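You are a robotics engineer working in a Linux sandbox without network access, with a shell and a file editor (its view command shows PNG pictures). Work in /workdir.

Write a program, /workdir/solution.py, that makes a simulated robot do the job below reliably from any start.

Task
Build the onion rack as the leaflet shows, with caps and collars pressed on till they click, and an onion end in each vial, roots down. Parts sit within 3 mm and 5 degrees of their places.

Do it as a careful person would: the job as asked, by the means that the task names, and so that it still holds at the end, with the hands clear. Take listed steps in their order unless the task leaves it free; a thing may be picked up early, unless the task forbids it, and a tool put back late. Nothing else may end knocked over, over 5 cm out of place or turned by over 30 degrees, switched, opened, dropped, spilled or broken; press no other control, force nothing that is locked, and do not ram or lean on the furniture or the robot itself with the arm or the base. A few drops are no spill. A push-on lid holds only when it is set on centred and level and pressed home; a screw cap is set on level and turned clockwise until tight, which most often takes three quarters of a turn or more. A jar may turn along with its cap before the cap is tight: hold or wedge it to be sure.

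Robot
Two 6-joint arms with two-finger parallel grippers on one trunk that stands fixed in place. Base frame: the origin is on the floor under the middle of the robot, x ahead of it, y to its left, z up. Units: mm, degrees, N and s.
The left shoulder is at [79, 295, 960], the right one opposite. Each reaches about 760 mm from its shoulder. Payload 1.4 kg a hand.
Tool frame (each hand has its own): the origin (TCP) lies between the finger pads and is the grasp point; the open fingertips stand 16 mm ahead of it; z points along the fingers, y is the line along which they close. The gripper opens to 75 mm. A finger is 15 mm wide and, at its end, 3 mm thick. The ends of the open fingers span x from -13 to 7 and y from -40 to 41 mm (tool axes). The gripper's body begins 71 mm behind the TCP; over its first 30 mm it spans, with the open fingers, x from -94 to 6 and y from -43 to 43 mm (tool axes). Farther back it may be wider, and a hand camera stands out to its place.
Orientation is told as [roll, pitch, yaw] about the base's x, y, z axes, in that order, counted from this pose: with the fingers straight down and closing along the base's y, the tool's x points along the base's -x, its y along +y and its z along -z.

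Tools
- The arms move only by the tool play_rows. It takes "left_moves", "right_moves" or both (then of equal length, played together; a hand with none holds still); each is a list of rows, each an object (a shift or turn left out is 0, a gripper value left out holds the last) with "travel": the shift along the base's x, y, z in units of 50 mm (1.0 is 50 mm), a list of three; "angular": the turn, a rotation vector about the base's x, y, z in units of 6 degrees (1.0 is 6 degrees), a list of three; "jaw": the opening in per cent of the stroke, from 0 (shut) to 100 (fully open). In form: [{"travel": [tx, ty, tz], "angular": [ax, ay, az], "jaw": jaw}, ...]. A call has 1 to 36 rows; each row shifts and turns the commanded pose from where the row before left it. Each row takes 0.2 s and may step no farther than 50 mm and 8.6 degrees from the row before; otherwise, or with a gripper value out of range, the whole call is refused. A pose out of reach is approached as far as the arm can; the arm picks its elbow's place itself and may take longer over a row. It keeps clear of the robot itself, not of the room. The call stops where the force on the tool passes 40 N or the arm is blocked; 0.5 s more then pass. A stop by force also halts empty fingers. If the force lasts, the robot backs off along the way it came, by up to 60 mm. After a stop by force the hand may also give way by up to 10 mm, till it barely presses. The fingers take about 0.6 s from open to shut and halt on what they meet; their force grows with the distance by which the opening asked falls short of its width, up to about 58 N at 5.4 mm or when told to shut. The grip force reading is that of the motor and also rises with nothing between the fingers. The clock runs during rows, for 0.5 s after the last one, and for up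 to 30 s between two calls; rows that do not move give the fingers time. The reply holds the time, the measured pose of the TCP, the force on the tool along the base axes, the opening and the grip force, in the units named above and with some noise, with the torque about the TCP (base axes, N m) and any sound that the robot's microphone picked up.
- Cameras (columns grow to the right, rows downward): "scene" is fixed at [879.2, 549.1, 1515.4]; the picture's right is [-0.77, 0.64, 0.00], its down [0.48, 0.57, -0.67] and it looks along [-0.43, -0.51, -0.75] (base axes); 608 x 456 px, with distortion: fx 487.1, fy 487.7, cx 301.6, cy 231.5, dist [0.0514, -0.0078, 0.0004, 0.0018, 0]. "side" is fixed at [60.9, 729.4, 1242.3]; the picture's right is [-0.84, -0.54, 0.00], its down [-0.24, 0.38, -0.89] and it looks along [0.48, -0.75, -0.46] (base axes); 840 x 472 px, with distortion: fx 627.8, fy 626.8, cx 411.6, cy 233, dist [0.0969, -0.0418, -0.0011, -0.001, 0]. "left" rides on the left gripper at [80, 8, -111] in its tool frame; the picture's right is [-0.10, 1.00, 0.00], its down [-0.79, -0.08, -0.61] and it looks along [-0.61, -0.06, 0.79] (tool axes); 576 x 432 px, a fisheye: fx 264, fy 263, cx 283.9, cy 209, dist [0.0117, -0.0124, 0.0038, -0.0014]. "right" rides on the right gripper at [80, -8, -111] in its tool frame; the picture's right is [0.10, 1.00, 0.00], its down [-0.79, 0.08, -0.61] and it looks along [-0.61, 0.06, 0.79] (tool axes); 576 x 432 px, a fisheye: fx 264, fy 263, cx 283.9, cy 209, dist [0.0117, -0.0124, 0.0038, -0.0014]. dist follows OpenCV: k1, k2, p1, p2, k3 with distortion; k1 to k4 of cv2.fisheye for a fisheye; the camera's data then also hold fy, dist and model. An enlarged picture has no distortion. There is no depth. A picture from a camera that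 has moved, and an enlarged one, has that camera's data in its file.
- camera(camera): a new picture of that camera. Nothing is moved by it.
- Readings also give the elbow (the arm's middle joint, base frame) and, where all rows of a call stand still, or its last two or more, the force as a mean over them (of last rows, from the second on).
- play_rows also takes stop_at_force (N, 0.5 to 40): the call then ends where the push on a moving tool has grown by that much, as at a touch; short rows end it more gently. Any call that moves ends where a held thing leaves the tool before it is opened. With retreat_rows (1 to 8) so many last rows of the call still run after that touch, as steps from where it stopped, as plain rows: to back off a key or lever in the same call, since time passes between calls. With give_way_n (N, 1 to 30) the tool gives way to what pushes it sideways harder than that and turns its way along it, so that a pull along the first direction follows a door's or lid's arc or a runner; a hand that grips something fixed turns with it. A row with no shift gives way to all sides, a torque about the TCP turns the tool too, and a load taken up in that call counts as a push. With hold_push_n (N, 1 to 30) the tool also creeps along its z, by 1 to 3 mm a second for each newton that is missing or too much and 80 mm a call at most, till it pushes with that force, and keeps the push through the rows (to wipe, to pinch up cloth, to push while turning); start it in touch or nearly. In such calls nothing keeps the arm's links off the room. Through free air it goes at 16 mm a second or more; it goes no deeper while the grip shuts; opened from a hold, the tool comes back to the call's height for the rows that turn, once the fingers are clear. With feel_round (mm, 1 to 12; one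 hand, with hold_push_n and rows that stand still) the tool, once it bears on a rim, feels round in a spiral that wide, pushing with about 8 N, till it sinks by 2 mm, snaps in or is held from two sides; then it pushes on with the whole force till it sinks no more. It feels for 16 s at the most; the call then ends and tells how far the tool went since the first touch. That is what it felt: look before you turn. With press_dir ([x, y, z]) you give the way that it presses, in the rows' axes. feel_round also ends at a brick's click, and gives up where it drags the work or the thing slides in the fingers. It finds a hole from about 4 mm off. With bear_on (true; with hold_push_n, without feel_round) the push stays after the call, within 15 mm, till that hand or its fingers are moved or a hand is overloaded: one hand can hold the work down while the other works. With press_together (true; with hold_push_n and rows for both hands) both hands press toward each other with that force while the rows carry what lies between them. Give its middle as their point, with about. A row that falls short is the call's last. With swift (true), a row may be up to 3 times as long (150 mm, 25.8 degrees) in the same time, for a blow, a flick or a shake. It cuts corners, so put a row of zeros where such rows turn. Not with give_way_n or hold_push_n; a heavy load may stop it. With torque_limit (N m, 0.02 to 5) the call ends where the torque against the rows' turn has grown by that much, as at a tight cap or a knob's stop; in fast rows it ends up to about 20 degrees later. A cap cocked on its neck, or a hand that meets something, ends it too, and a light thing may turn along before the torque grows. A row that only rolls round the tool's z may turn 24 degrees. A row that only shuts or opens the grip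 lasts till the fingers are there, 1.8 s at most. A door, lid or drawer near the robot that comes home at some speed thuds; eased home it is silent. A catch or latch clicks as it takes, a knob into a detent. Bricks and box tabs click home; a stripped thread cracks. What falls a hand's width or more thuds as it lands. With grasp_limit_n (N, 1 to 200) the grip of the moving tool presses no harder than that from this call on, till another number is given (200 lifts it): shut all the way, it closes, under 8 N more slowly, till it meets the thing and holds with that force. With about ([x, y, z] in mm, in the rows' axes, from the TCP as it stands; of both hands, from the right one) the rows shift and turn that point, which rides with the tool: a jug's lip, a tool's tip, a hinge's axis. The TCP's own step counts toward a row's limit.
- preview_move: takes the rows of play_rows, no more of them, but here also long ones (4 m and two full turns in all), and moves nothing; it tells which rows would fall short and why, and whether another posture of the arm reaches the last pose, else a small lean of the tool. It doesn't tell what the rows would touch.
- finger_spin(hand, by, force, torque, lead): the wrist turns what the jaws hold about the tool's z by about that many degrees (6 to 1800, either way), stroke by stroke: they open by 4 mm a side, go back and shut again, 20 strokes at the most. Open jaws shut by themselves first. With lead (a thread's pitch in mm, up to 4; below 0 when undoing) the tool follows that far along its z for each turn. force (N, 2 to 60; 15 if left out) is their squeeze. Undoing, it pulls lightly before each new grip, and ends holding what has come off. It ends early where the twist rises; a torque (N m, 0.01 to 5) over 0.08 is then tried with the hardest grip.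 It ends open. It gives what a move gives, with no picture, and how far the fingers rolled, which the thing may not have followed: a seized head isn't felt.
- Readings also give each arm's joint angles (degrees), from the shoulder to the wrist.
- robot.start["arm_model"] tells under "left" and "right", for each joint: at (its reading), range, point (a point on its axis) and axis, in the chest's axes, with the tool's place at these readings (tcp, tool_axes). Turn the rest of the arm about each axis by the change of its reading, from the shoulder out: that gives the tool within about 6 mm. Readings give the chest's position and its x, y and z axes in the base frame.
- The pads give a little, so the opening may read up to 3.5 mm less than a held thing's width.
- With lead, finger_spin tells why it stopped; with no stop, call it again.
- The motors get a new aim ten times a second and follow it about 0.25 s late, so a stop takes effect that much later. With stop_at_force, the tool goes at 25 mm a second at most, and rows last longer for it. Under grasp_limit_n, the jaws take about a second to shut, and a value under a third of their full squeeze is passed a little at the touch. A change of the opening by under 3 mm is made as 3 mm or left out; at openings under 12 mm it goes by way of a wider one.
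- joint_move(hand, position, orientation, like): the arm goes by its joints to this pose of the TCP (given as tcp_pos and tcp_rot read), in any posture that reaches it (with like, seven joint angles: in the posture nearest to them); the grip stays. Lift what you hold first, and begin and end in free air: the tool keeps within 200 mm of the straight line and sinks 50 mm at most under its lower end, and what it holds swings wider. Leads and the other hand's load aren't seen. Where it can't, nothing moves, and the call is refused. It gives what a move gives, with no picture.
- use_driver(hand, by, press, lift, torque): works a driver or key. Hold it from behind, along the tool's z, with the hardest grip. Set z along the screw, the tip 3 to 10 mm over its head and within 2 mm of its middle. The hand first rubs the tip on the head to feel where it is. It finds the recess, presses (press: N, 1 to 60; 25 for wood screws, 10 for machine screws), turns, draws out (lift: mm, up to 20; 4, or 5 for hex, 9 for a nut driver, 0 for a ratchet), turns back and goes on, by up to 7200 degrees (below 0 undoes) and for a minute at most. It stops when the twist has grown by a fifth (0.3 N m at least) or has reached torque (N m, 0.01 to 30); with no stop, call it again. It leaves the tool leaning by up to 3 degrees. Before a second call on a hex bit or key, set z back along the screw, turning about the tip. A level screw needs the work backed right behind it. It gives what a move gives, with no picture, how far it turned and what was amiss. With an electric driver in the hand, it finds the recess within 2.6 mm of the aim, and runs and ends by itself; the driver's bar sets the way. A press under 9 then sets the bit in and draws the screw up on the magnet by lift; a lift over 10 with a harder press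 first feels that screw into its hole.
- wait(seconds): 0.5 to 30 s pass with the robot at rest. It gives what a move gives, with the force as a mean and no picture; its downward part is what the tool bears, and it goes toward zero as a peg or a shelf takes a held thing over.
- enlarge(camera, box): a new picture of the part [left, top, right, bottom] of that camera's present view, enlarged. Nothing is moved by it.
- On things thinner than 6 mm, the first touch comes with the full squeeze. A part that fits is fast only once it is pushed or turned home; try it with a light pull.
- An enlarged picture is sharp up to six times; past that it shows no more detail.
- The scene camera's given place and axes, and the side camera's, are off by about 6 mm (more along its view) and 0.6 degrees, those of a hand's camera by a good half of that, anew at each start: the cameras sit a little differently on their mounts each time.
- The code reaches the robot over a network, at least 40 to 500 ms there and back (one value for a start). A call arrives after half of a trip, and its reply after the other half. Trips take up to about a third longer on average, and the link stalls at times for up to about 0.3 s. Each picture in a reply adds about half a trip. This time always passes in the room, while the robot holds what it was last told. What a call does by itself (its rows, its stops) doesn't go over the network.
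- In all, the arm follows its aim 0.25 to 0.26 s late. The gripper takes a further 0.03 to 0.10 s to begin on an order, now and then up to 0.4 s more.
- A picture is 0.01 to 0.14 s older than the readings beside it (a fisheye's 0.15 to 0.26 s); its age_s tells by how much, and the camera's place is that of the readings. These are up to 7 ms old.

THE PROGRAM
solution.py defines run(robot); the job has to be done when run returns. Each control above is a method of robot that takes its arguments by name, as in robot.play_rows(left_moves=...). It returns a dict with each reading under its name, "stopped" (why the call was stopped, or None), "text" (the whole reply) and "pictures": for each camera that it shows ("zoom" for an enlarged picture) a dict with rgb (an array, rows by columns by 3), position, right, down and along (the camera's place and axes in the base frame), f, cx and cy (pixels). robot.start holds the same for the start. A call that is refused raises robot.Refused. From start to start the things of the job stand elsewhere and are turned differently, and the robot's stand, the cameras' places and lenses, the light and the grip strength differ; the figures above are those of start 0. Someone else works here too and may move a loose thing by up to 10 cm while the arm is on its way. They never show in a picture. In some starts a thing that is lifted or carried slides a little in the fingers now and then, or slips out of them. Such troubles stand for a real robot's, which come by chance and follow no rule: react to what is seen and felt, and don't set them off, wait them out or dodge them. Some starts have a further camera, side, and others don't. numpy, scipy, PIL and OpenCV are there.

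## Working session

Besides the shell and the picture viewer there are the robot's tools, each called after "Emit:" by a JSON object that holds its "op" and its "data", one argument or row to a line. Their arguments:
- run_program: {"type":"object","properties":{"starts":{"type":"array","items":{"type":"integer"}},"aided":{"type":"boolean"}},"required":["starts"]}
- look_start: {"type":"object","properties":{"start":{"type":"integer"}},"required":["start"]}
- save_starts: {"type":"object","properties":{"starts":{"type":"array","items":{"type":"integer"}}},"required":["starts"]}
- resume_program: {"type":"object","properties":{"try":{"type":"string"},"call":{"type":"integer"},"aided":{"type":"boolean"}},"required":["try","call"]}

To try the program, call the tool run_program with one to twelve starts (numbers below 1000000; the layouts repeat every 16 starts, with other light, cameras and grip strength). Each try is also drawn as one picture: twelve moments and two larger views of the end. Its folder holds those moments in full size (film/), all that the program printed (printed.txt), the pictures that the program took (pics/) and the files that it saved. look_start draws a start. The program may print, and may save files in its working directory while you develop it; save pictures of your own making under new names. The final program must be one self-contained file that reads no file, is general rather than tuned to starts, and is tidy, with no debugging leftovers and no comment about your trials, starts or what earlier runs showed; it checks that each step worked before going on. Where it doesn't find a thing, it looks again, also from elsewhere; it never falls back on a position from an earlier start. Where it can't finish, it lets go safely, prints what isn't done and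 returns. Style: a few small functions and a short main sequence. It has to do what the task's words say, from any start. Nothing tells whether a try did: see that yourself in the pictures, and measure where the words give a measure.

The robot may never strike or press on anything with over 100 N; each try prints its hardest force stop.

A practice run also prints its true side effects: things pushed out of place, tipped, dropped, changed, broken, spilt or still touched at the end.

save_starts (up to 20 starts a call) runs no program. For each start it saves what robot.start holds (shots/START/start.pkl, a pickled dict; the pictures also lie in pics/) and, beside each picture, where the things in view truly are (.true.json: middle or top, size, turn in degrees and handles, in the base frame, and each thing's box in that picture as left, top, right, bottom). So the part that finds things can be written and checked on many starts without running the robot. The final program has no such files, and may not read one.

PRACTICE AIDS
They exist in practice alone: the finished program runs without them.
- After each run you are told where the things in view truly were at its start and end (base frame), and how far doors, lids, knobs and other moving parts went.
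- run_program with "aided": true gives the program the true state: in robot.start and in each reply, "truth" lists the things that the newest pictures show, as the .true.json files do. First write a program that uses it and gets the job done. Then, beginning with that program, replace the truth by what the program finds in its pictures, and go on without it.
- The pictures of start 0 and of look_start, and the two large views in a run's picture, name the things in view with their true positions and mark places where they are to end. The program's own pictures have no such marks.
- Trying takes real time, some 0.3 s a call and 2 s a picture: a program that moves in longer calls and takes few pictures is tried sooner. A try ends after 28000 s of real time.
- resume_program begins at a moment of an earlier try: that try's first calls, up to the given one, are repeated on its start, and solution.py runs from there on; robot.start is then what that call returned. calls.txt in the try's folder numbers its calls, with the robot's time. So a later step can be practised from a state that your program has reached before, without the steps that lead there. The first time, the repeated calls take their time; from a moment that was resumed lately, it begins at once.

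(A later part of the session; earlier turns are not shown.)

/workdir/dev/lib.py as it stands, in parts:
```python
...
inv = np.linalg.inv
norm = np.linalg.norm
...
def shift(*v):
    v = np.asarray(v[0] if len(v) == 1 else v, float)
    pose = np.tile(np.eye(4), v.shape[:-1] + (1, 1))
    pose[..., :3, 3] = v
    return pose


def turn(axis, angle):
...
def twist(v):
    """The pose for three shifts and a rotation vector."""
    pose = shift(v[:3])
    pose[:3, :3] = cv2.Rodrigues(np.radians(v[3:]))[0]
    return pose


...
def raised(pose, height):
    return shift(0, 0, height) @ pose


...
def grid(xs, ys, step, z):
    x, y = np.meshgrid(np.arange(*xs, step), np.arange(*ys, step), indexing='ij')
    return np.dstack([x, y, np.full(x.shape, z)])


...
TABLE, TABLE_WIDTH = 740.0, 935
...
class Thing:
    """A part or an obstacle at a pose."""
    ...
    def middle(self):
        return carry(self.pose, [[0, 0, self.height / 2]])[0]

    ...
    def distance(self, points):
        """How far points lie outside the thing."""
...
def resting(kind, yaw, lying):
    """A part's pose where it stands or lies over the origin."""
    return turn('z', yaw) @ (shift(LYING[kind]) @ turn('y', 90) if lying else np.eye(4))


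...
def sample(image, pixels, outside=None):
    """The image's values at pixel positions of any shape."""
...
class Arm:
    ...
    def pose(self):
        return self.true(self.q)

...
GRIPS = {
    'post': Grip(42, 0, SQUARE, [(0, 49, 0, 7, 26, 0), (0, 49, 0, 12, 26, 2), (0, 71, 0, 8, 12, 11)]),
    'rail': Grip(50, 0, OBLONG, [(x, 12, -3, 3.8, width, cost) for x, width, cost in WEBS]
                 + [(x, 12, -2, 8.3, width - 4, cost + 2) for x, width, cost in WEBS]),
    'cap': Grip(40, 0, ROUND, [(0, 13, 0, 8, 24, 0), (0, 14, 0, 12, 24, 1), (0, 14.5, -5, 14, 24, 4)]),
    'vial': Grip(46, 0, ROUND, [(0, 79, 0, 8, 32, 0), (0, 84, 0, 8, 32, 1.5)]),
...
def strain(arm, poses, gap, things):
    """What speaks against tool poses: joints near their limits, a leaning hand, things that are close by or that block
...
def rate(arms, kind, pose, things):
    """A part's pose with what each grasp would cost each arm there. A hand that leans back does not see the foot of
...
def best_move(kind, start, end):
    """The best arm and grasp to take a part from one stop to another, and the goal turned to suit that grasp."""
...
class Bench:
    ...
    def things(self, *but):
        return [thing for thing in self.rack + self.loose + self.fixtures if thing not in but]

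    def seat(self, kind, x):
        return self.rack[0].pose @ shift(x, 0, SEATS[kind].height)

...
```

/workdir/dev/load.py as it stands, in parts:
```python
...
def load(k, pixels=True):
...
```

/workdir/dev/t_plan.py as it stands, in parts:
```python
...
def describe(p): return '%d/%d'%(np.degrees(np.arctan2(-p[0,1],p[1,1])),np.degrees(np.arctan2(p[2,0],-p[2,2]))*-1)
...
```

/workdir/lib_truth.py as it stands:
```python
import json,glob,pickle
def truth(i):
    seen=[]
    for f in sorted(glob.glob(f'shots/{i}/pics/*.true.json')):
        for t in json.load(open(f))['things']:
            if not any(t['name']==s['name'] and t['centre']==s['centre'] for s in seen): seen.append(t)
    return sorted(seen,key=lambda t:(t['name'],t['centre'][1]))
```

```bash
cd /workdir && cat src/4_arm.py
```

```text
# ---------------------------------------------------------------- the arms

UPPER, FORE, WRIST = 264.0, np.array([245.0, 0, 60]), 74.0
TOOL = turn('y', 90) @ shift(44, 0, 166.3)
LIMITS = np.array([[-100, -45, 0, -88, -88, -118], [100, 100, 150, 88, 88, 118]])
# How far each motor trails its command, and each link its motor.
FRICTION = np.array([0.18, 0.62, 0.33, 0.25, 0.34, 0.36])
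PLAY = np.array([0.13, 0, 0, 0, 0.07, 0.07])
SAG = np.array([[0, 0.54, 0, 0, 0, 0], [0, 0.46, 0.28, 0, 0, 0], [0, 0.2, 0.12, 1, 0, 0]])
STIFFNESS = np.array([80.0, 80, 80, 10, 10, 10])
FULL_GAP = 75.0
FINGERTIP = np.array([6.0, 1.5, 16.0])
# A finger's corners as (x, distance from its pad, z) in tool axes.
FINGER = np.array([(x, y, z) for x, thick, z in [(6.5, 2.5, 16), (-6.5, 2.5, 16), (7, 6, -10), (-29, 6, -10),
                                                 (7, 23, -52), (-60, 16, -38), (7, 23, -62), (-98, 23, -50)]
                   for y in (0, thick)])


def hand_pieces(gap):
    """The corners of the two fingers and of the gripper's body in tool axes."""
    fingers = [(FINGER + [0, gap / 2, 0]) * [1, side, 1] for side in (-1, 1)]
    half = max(45, gap / 2 + 25)
    return fingers + [np.array([(x, y, z) for x in (8, -98) for y in np.linspace(-half, half, 7) for z in (-58, -88)])]


def forward(q):
    """The tool's pose, seen from the shoulder's foot, for the joint angles."""
    a, b, c, d, e, f = np.moveaxis(q, -1, 0)
    return (turn('z', a) @ shift(20, 0, 0) @ turn('y', b) @ shift(0, 0, UPPER) @ turn('y', c - 90) @ shift(FORE)
            @ turn('y', d) @ shift(WRIST, 0, 0) @ turn('z', e) @ turn('x', f) @ TOOL)


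def inverse(pose):
    """The joint angles for tool poses, or as near as the arm reaches, and how far they are inside its limits."""
    hand = pose @ inv(TOOL)
    a = np.degrees(np.arctan2(hand[..., 1, 3], hand[..., 0, 3]))
    hand = turn('z', -a) @ hand
    pitch = np.arctan2(-hand[..., 2, 0], hand[..., 0, 0])
    e, f = np.degrees([np.arcsin(np.clip(hand[..., 1, 0], -1, 1)), np.arctan2(-hand[..., 1, 2], hand[..., 1, 1])])
    out, up = hand[..., 0, 3] - 20 - WRIST * np.cos(pitch), hand[..., 2, 3] + WRIST * np.sin(pitch)
    fore = norm(FORE)
    beyond = np.maximum(np.hypot(out, up) - (UPPER + fore - 1.5), 0)
    span = np.hypot(out, up) - beyond
    bend = np.degrees(np.arccos(np.clip((span ** 2 - UPPER ** 2 - fore ** 2) / (2 * UPPER * fore), -1, 1)))
    lean = np.arccos(np.clip((UPPER ** 2 + span ** 2 - fore ** 2) / (2 * UPPER * span), -1, 1))
    b, c = np.degrees(np.arctan2(out, up) - lean), bend + np.degrees(np.arctan2(FORE[2], FORE[0]))
    d = np.degrees(pitch) - (b + c - 90)
    q = np.stack([a, b, c, d, e, f], -1)
    return q, np.minimum(bend - 5 - beyond, np.minimum(q - LIMITS[0], LIMITS[1] - q).min(-1))


def sag(q):
    """How far the links hang below their motors."""
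    upper, fore, hand = np.sin(np.radians(np.moveaxis(np.cumsum(q[..., 1:4], -1) - [0, 14, 0], -1, 0)))
    return np.stack([upper, fore, hand], -1) @ SAG


class Arm:
    """One arm with its gripper and camera. Its poses are true ones: the readings, corrected by the calibration."""

    def __init__(self, robot, side):
        self.robot, self.side, self.sign = robot, side, 1 if side == 'left' else -1
        self.reply, self.jaw, self.load, self.clicks, self.mishaps = robot.start, 100.0, None, 0, []
        joints = np.array(self.reply['arm_model'][side]['point']) + self.reply['chest position']
        self.foot = self.shoulder = shift(*joints[0, :2], joints[1, 2])
        self.zero, self.flex, self.offset = np.zeros(6), np.eye(4), twist([0, 0, 0, 0, -1, 0])
        self.mount = self.given_mount = inv(self.reading) @ View(self.reply['pictures'][side]).pose
        self.q, self.brightest, self.source = self.joints(self.reading), 0, None
        self.restart()

    @property
    def reading(self):
        roll, pitch, yaw = self.reply[self.side + '_tcp_rot']
        spin = turn('z', yaw) @ turn('y', pitch) @ turn('x', roll) @ turn('y', 180)
        return shift(self.reply[self.side + '_tcp_pos']) @ spin

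    @property
    def gap(self):
        return self.reply[self.side + '_finger_gap']

    @property
    def grips(self):
        """Whether there is something between the fingers."""
        return self.gap > 3 and self.reply[self.side + '_grip_force'] > 0.8

    @property
    def pose(self):
        return self.true(self.q)

    @property
    def held(self):
        """The part in the hand, where it is now."""
        return self.load.moved(self.pose)

    def joints(self, reading):
        return inverse(inv(self.shoulder) @ reading)[0]

    def origin(self, links):
        """Where the arm seems to stand. The readings are offset to make up for the joints' mean error, but this fades
        as the elbow straightens."""
        bend = np.maximum(links[..., 2] - 13.8, 0)
        outward = (turn('z', links[..., 0]) @ turn('y', links[..., 1] + bend / 2))[..., :3, 2]
        share = np.minimum(33 * np.sin(np.radians(bend / 2)) / (np.abs(outward @ self.offset[:3, 3]) + 1e-9), 1)
        return self.foot @ (np.eye(4) + share[..., None, None] * (self.offset - np.eye(4)))

    def true(self, q):
        links = q + self.zero + sag(q + self.zero)
        return self.origin(links) @ forward(links) @ self.flex

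    def solve(self, pose):
        links = np.array([0, 0, 90, 0, 0, 0])
        for _ in range(4):
            links, slack = inverse(inv(self.origin(links)) @ pose @ inv(self.flex))
        return links - sag(links - sag(links)) - self.zero, slack

    def restart(self):
        """Takes the arm to be commanded to where it stands, as it is after a stop."""
        self.aim, self.target, self.lag, self.way = self.reading, self.q, np.zeros(6), np.zeros(6)

    def play(self, path, gap=None, **options):
        """Sends the arm through joint angles, a row each, and tells whether it got through without a stop."""
        rows = []
        self.jaw = self.jaw if gap is None else float(np.clip(100 * gap / FULL_GAP, 0, 100))
        for q in path:
            self.way, self.target = np.clip(self.way + (q - self.target) / 0.06, -1, 1), q
            aim = self.shoulder @ forward(q + self.lag + (FRICTION + PLAY) * self.way)
            step, self.aim = gap_between(self.aim, aim), aim
            count = int(max(norm(step[:3]) / 48, norm(step[3:]) / 8.3)) + 1
            step = step / count / [50, 50, 50, 6, 6, 6]
            rows += count * [{'travel': step[:3].tolist(), 'angular': step[3:].tolist(), 'jaw': self.jaw}]
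        for first in range(0, len(rows), 36):
            self.reply = self.robot.play_rows(**{self.side + '_moves': rows[first:first + 36]}, **options)
            self.clicks += any(word in str(self.reply.get('heard')) for word in ('snap', 'click'))
            motors = self.joints(self.reading)
            self.q = np.clip(self.q, motors - PLAY, motors + PLAY)
            stopped = self.reply['stopped'] or 'short by' in self.reply['text']
            if stopped:
                self.restart()
            if self.load and (not self.grips or 'left the tool' in str(self.reply['stopped'])):
                kind, self.load = self.load.kind, None
                raise Trouble(f'the {kind} slipped out of the fingers')
            if stopped:
                return False
        return True

    def route(self, start, end, pace, straight):
        """Joint angles from one pose to another, about pace mm apart, easing in and out."""
        step = gap_between(start, end)
        count = int(max(norm(step[:3]), norm(step[3:]) * 5) / pace * 1.5) + 1
        shares = (1 - np.cos(np.linspace(0, np.pi, count + 1)[1:])) / 2
        if straight:
            return self.solve(np.array([displaced(start, share * step) for share in shares]))[0]
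        return np.outer(1 - shares, self.solve(start)[0]) + np.outer(shares, self.solve(end)[0])

    def glide(self, pose, pace=40.0, straight=True, **options):
        path = self.route(self.true(self.target), pose, pace, straight)
        return self.play([*path, path[-1], path[-1]], **options)

    def bear(self, steps, point):
        """Goes through steps, each a pose, the force to push with there through a point of the tool, and its rows."""
        path = [self.target]
        for pose, force, rows in steps:
            q = self.solve(pose)[0]
            spots = carry(self.true(q + 0.01 * np.vstack([np.zeros(6), np.eye(6)])), [point])[:, 0]
            torque = np.degrees((spots[1:] - spots[0]) / 0.01 @ force) / 1000
            path += list(np.linspace(path[-1], q + np.degrees(torque / STIFFNESS), rows + 1)[1:])
        return self.play([*path[1:], path[-1]])

    def relax(self):
        """Stops pushing, and stays where the arm is."""
        rows = int(np.abs(self.target - self.q).max() / 2) + 2
        self.play(np.linspace(self.target, self.q, rows + 1)[1:])

    def rest(self):
        """Learns by how much the arm, hanging free, is off its target."""
        self.lag, self.target = self.lag + self.target - self.q, self.q

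    def descend(self, pose, heights):
        """Comes down over a pose through free air by stages, each of which corrects the error of the one before."""
        for height in heights:
            self.rest()
            self.glide(raised(pose, height), 10)

    def view(self, picture):
        """Makes a view of this hand's picture, with the true camera pose and the hand masked."""
        view = View(picture)
        view.q = self.joints(view.pose @ inv(self.given_mount)) + self.q - self.joints(self.reading)
        view.pose = self.true(view.q) @ self.mount
        for piece in hand_pieces(self.gap):
            view.cover(carry(view.pose @ inv(self.mount), piece))
        return view

    def look(self, points=None, margin=12):
        """Takes a wide picture, or an enlarged one round the points."""
        if points is None:
            return self.view(self.robot.camera(camera=self.side)['pictures'][self.side])
        wide = View(self.robot.start['pictures'][self.side])
        wide.pose = self.pose @ self.mount
        pixels, size = wide.project(points), np.array(wide.rgb.shape[1::-1])
        half = np.clip(np.ptp(pixels, axis=0).max() / 2 + margin, 50, 170)
        centre = np.clip((pixels.min(0) + pixels.max(0)) / 2, half, size - half)
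        box = [int(edge) for edge in (*(centre - half), *(centre + half))]
        return self.view(self.robot.enlarge(camera=self.side, box=box)['pictures']['zoom'])

    def find_fingertips(self):
        """Corrects the camera's place on the hand from where it sees the two open fingertips. Each call adds a picture
        with another background, and only the fingers stay dark in all of them."""
        tips = np.array([(FINGERTIP + [0, FULL_GAP / 2, 0]) * [1, side, 1] for side in (-1, 1)])
        self.mount = self.given_mount
        view = self.look(carry(self.pose, tips), 25)
        view.pose = self.mount
        self.brightest = np.maximum(self.brightest, ndimage.gaussian_filter(view.rgb.max(2).astype(float), 0.8))
        seen = []
        for u, v in view.project(tips).astype(int):
            half = int(0.085 * view.focal[0])
            left, top = max(u - half, 0), max(v - half, 0)
            patch = self.brightest[top:v + half, left:u + half]
            labels, _ = ndimage.label(patch < np.percentile(patch, [3, 60]) @ [0.6, 0.4])
            rows, columns = np.nonzero(labels == np.bincount(labels[-1], labels[-1] > 0).argmax())
            seen.append([left + columns[rows <= rows.min() + 0.004 * view.focal[0]].mean(), top + rows.min() - 0.5])
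        fit = least_squares(lambda x: (view.project(tips + x) - seen).ravel(), np.zeros(3))
        if np.abs(fit.fun).max() > 0.007 * view.focal[0] or norm(fit.x) > 20:
            return False
        self.mount = shift(-fit.x) @ self.given_mount
        return True

    def calibrate(self, sightings, base):
        """Fits the arm's errors to sightings of the base, each the joint angles and the camera's pose as seen from the
        base. Returns where this arm finds the base, starting from a rough pose."""
        q, seen = (np.array(column) for column in zip(*sightings))
        usual = inverse(tool_pose([(x, self.sign * y, -130) for x in (250, 400) for y in (-250, 50)], 0, 0))[0]
        spread = np.array([[0.8, 0.4, 0.4, 3, 3, 3], [1.5, 1.5, 1.5, 0.4, 0.4, 0.4], [15, 15, 15, 0.3, 0.3, 1],
                           [60, 60, 0.5, 0.01, 0.01, 15]])

        def adopt(x):
            self.zero, flex, offset, move = x.reshape(4, 6) * spread
            self.flex, self.offset = twist(flex), twist(offset - [0, 0, 0, 0, 1, 0])
            return displaced(base, move)

        def misfit(x):
            errors = [gap_between(a, b) for a, b in zip(adopt(x) @ seen, self.true(q) @ self.mount)]
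            strays = (self.true(usual) - self.shoulder @ forward(usual))[:, :3, 3]
            return np.r_[(errors / np.repeat([1.2, 0.2], 3)).ravel(), strays.ravel() / 4, x]

        return adopt(least_squares(misfit, np.zeros(24), loss='soft_l1').x)
```

```bash
cd /workdir && ls runs/041_start208 runs/041_start208/film; ls runs/041_start208/pics | wc -l; cat dev/t_plan.py | head -60; ls dev
```

```text
runs/041_start208:
calls.txt
film
film.png
pics
printed.txt
solution.py

runs/041_start208/film:
00_0s.png
01_30s.png
02_65s.png
03_115s.png
04_145s.png
05_188s.png
06_237s.png
07_308s.png
08_401s.png
09_513s.png
10_648s.png
11_782s.png
350
from dbg import *
import pickle,time,os
from lib_truth import truth
kinds={'slate base':'base','square post':'post','vial rail':'rail','growing vial':'vial','green onion end':'onion','post cap':'cap','vial collar':'collar'}
def scene(i):
    os.chdir('/workdir'); T=truth(i); st=pickle.load(open(f'shots/{i}/start.pkl','rb')); things=[]
    for t in T:
        k=kinds[t['name']]; P=shift(t['centre'])@turn('z',t['yaw'])
        if k=='onion': P=P@turn('x',-90)
        things.append(Thing(k,P@shift(0,0,-SHAPES[k][-1][4]/2)))
    b=Bench(Fake(st)); b.rack=[t for t in things if t.kind=='base']; b.loose=[t for t in things if t.kind!='base']
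    b.table=Thing('table',shift(560,-60,740),[(270,460,0,-100,100)])
    b.fixtures+=[s for p in b.loose if p.kind in STANDS for s in stands_under(p)]
    return b
def describe(p): return '%d/%d'%(np.degrees(np.arctan2(-p[0,1],p[1,1])),np.degrees(np.arctan2(p[2,0],-p[2,2]))*-1)
if __name__=='__main__':
  for i in map(int,sys.argv[1:]) if len(sys.argv)>1 else range(16):
    b=scene(i); out=[]; t0=time.time()
    for kind in (SEATS if not os.environ.get("K") else os.environ["K"].split()):
        out.append('|'+kind)
        for _ in range(10):
            if not b.vacant(kind) or not any(p.kind==kind for p in b.loose): break
            try: p,m,final=plan(b,kind)
            except Trouble as e: out.append('XXX'); break
            out.append('%s%s%.0f(%s>%s)'%('' if final else '*',m.arm.side[0],m.cost,describe(p.pose@m.grasp),describe(m.goal@m.grasp)))
            b.loose.remove(p); (b.rack if final else b.loose).append(Thing(kind,m.goal if final else raised(m.goal,-3)))
    print(i,*out,'%.1fs'%(time.time()-t0),flush=True)
&1
bench_check.py
bench_pick.py
bench_sight.py
cal1.py
cal2.py
cal_004_start0.pkl
cal_004_start4.pkl
cam0.py
cases.py
dbg.py
exp1.py
exp10.py
exp11.py
exp2.py
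exp3.py
exp4.py
exp5.py
exp6.py
exp7.py
exp8.py
exp9.py
exp_fall.py
exp_onion.py
exp_perch.py
exp_perch2.py
exp_rail.py
find.py
fit0.py
fits.py
hooks.py
kin.py
lib.py
load.py
logger.py
mkcases.py
mksight.py
plot.py
pp.py
says.py
summ.py
sy.py
t1.py
t10.py
t11.py
t12.py
t13.py
t14.py
t15.py
t16.py
t17.py
t18.py
t19.py
t2.py
t20.py
t21.py
t22.py
t23.py
t24.py
t25.py
t26.py
t27.py
t28.py
t29.py
t3.py
t30.py
t31.py
t32.py
t33.py
t34.py
t35.py
t36.py
t37.py
t38.py
t39.py
t4.py
t40.py
t41.py
t42.py
t43.py
t44.py
t45.py
t46.py
t47.py
t48.py
t49.py
t5.py
t50.py
t51.py
t52.py
t53.py
t54.py
t6.py
t60.py
t61.py
t62.py
t63.py
t64.py
t65.py
t66.py
t67.py
t68.py
t69.py
t7.py
t70.py
t71.py
t72.py
t73.py
t74.py
t75.py
t76.py
t77.py
t78.py
t79.py
t8.py
t80.py
t81.py
t82.py
t83.py
t9.py
t_cal.py
t_plan.py
t_stock.py
t_views.py
tips.pkl
track.py
```

View /workdir/start0/pics/000_scene.png

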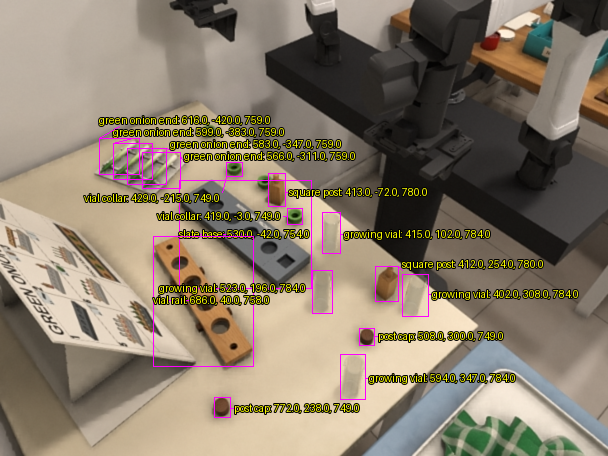

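View /workdir/runs/041_start208/film.png

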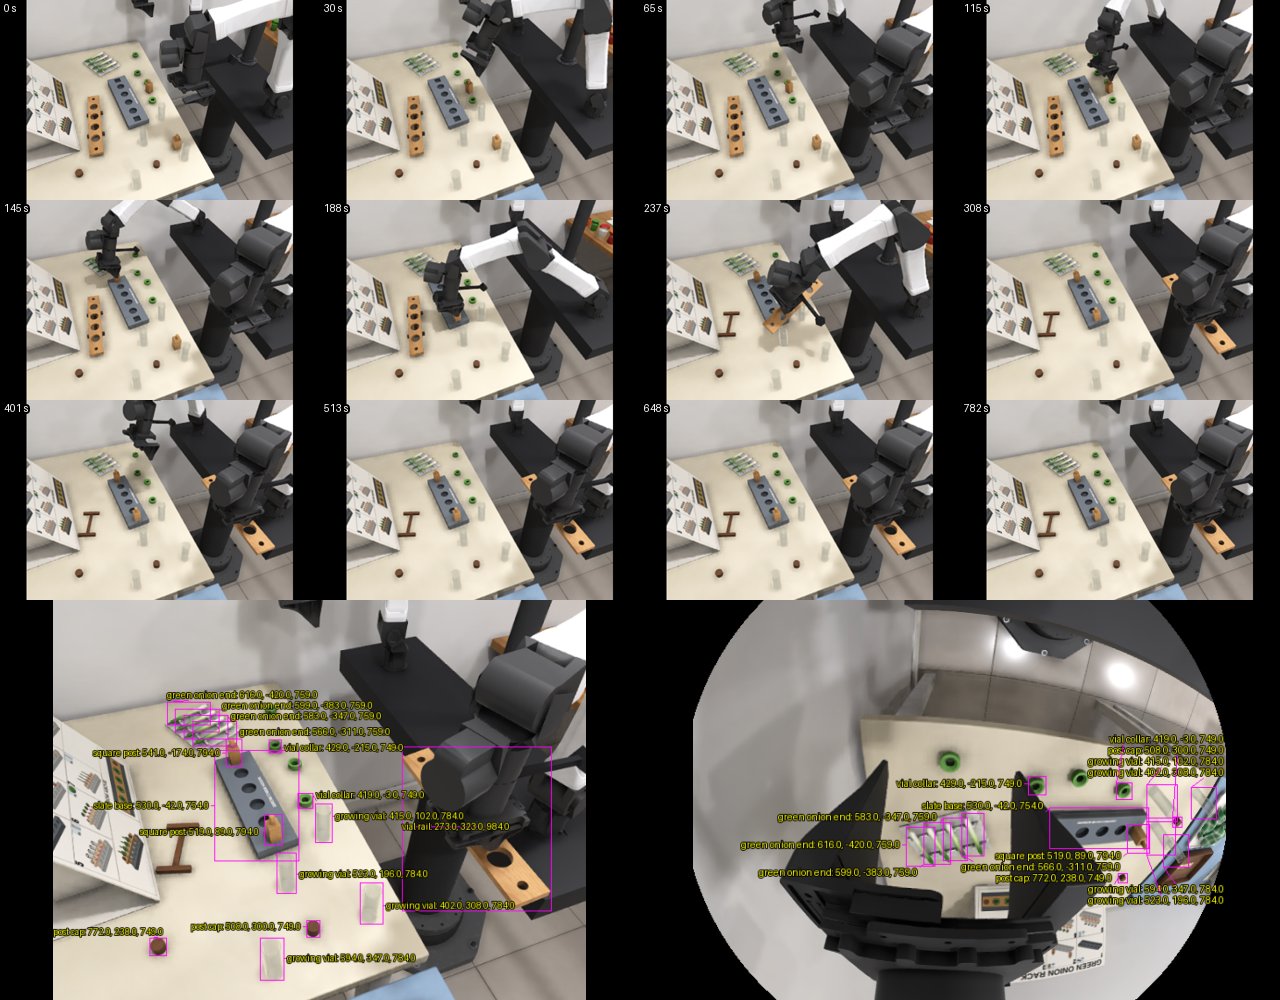

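```bash
cd /workdir/dev && export OMP_NUM_THREADS=1 OPENBLAS_NUM_THREADS=1 && timeout 500 python t83.py 2>&1 | cut -c1-260
```

```text
028_start128 table [ 335. -525.] [830. 405.] rel pitch -89/8 [('cap', 509, 301), ('cap', 774, 241), ('vial', 416, 101), ('vial', 525, 195), ('vial', 403, 310), ('vial', 597, 353)]
   [585 300] yaw 0 space 12 [inf  3.  4.  4.  5.  6.  3. 34. 35. 36. inf] onward 16 90/29 -0.0
   [570 270] yaw 20 space 13 [37.  5.  5.  5.  5.  6. inf inf inf inf inf] onward 11 -70/29 0.0
   [686  42] yaw 84 space 0 [inf inf inf inf inf inf inf inf inf inf inf] onward 26 -13/41 57.0
028_start144 table [ 335. -525.] [830. 410.] rel pitch -90/11 [('cap', 509, 301), ('cap', 773, 240), ('vial', 416, 100), ('vial', 523, 195), ('vial', 597, 351), ('vial', 402, 308)]
   [570 270] yaw 20 space 13 [37.  5.  4.  5.  5.  6. inf inf inf inf inf] onward 17 -78/29 1.0
   [687  42] yaw 84 space 0 [inf inf inf inf inf inf inf inf inf inf inf] onward 26 -13/41 57.0
029_start96 table [ 335. -525.] [830. 410.] rel pitch -89/16 [('cap', 509, 300), ('cap', 775, 240), ('vial', 416, 101), ('vial', 525, 195), ('vial', 597, 350), ('vial', 402, 308)]
   [570 270] yaw 20 space 13 [inf 36.  4.  4.  5.  5. inf inf inf inf inf] onward 18 -78/29 1.0
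   [687  42] yaw 84 space 0 [inf inf inf inf inf inf inf inf inf inf inf] onward 27 -13/41 57.0
039_start192 table [ 335. -525.] [830. 410.] rel pitch -90/10 [('cap', 509, 300), ('cap', 774, 240), ('vial', 415, 100), ('vial', 525, 194), ('vial', 402, 309), ('vial', 598, 352)]
   [570 270] yaw 20 space 12 [37.  5.  4.  5.  5.  6. inf inf inf inf inf] onward 12 -70/29 0.0
   [686  41] yaw 84 space 0 [inf inf inf inf inf inf inf inf inf inf inf] onward 26 -13/41 57.0
```

```bash
cd /workdir/dev && export OMP_NUM_THREADS=1 OPENBLAS_NUM_THREADS=1 && cat > t84.py <<'EOF'
from t83 import *
b=pickle.load(open('/tmp/st_%s.pkl'%sys.argv[1],'rb')); arm=b.arms[0]; grip=GRIPS['rail']; things=b.things(); table=b.table
print([(t.kind,*t.middle[:2].astype(int).tolist()) for t in things])
cells = grid((150, 800), (-720, 560), 5, TABLE + 4)
clear = np.min([thing.distance(cells) for thing in things] + [-table.distance(cells) - 10], 0)
spots = cells[6:104:1, ::1].reshape(-1, 3) - 4 * Z
spots = spots[(spots[:,0]>380)&(spots[:,1]>-150)&(spots[:,1]<400)]
end=rate(b.arms,'rail',b.seat('rail',0),things)
for yaw in range(0,180,10):
    points = spots[:, None] + Thing('rail', resting('rail', yaw, False)).skin
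    space = sample(clear, (points - cells[0, 0])[..., 1::-1] / 5).min(1)
    merit=np.minimum(space, 55) - 0.1 * np.abs(norm(spots[:, :2] - arm.foot[:2, 3], axis=1) - 380)
    merit[space<6]=-np.inf
    for _ in range(2):
        if not np.isfinite(merit.max()): break
        k=merit.argmax(); spot=spots[k]; merit[norm(spots-spot,axis=1)<70]=-np.inf
        p=shift(spot+3*Z)@resting('rail',yaw,False); c=[]
        for lean in 0,12,25,45,-12,-25:
            G=p@turn('z',[0,180])@twist(np.r_[0,0,0,lean*arm.load.pose[1,:3]]); G[:,2,3]+=25*abs(np.sin(np.radians(lean)))
            c.append(strain(arm,raised(G,3)@inv(arm.load.pose),grip.gap,things).min())
        m=best_move('rail',rate(b.arms,'rail',p,things),end)
        print(yaw,spot[:2].astype(int),'space %.0f'%space[k],np.round(c),'onward %.0f'%m.cost,m.arm.side[0],describe(p@m.grasp),m.grasp[0,3].round())
EOF
timeout 550 python t84.py 039_start192
```

```text
[('base', 532, -42), ('post', 544, -174), ('post', 520, 88), ('cap', 509, 300), ('cap', 774, 240), ('collar', 406, -130), ('collar', 433, -215), ('collar', 422, -3), ('collar', 399, -374), ('onion', 609, -382), ('onion', 574, -310), ('onion', 623, -420), ('onion', 595, -346), ('vial', 415, 100), ('vial', 525, 194), ('vial', 402, 309), ('vial', 598, 352), ('platform', 0, 0), ('leaflet', 862, -56), ('leaflet', 891, -54), ('wall', 500, -635), ('stand', 688, 40), ('stand', 570, -311), ('fork', 540, -324), ('fork', 599, -297), ('stand', 620, -419), ('fork', 590, -433), ('fork', 649, -406), ('stand', 588, -344), ('fork', 558, -358), ('fork', 617, -331), ('stand', 608, -380), ('fork', 578, -394), ('fork', 637, -366)]
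0 [515 250] space 14 [inf inf inf inf  3.  4.] onward 12 l -90/33 0.0
0 [590 250] space 14 [32.  2. inf inf inf inf] onward 30 l -90/45 -56.0
10 [520 250] space 14 [inf inf inf inf  2.  3.] onward 11 l -80/33 0.0
10 [605 265] space 14 [ 3.  3. inf inf inf inf] onward 20 l 92/18 -57.0
20 [520 250] space 13 [ 2. inf inf inf  2. inf] onward 9 l -70/20 56.0
20 [590 275] space 13 [ 7.  5.  4.  6. inf inf] onward 18 l -78/29 1.0
30 [495 235] space 9 [inf inf inf inf  2.  2.] onward 10 l -60/33 0.0
30 [565 275] space 9 [inf inf inf 10. inf inf] onward 11 l -60/33 0.0
40 [480 155] space 8 [inf 34. inf inf 34. inf] onward 47 l -42/54 -1.0
40 [550 215] space 9 [ 5. inf inf inf  1.  1.] onward 8 l -50/20 56.0
50 [465 240] space 8 [inf inf inf inf inf  2.] onward 20 l -32/36 -1.0
50 [665 250] space 18 [inf inf inf inf inf inf] onward 10 l -40/33 0.0
60 [665 245] space 13 [inf inf inf inf inf 34.] onward 9 l -30/33 0.0
70 [650 235] space 13 [inf inf inf inf inf  1.] onward 9 l -20/33 0.0
80 [430 180] space 9 [ 0. inf inf inf  0.  2.] onward 8 l -10/20 56.0
80 [635 230] space 17 [inf inf inf inf  2. inf] onward 9 l -10/33 0.0
90 [420  50] space 6 [inf 35. inf inf 36. 35.] onward 37 r 0/18 -56.0
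90 [610 170] space 14 [inf inf inf inf  0. inf] onward 7 l 0/20 56.0
100 [590 175] space 12 [ 1. inf inf inf  1. inf] onward 11 l 9/18 56.0
110 [580 240] space 7 [inf inf inf inf  1.  1.] onward 13 l 19/33 56.0
130 [540 260] space 12 [ 1. inf inf inf  1.  1.] onward 38 l 39/20 56.0
140 [535 275] space 11 [inf  2. inf inf  2.  2.] onward 94 l 49/15 126.0
150 [525 295] space 8 [ 2.  1.  2. inf  2. inf] onward 53 l -112/20 -55.0
150 [605 295] space 6 [inf inf inf  9. inf  2.] onward 16 l 59/36 56.0
160 [505 200] space 8 [2. 2. 2. 4. 2. 4.] onward 13 l 69/18 56.0
160 [580 275] space 13 [inf inf inf inf inf  3.] onward 11 l 69/33 0.0
170 [505 200] space 7 [ 2. inf inf inf  3. 35.] onward 13 l 80/18 56.0
170 [570 240] space 12 [ 2.  2. inf inf inf inf] onward 33 l -100/45 56.0
```

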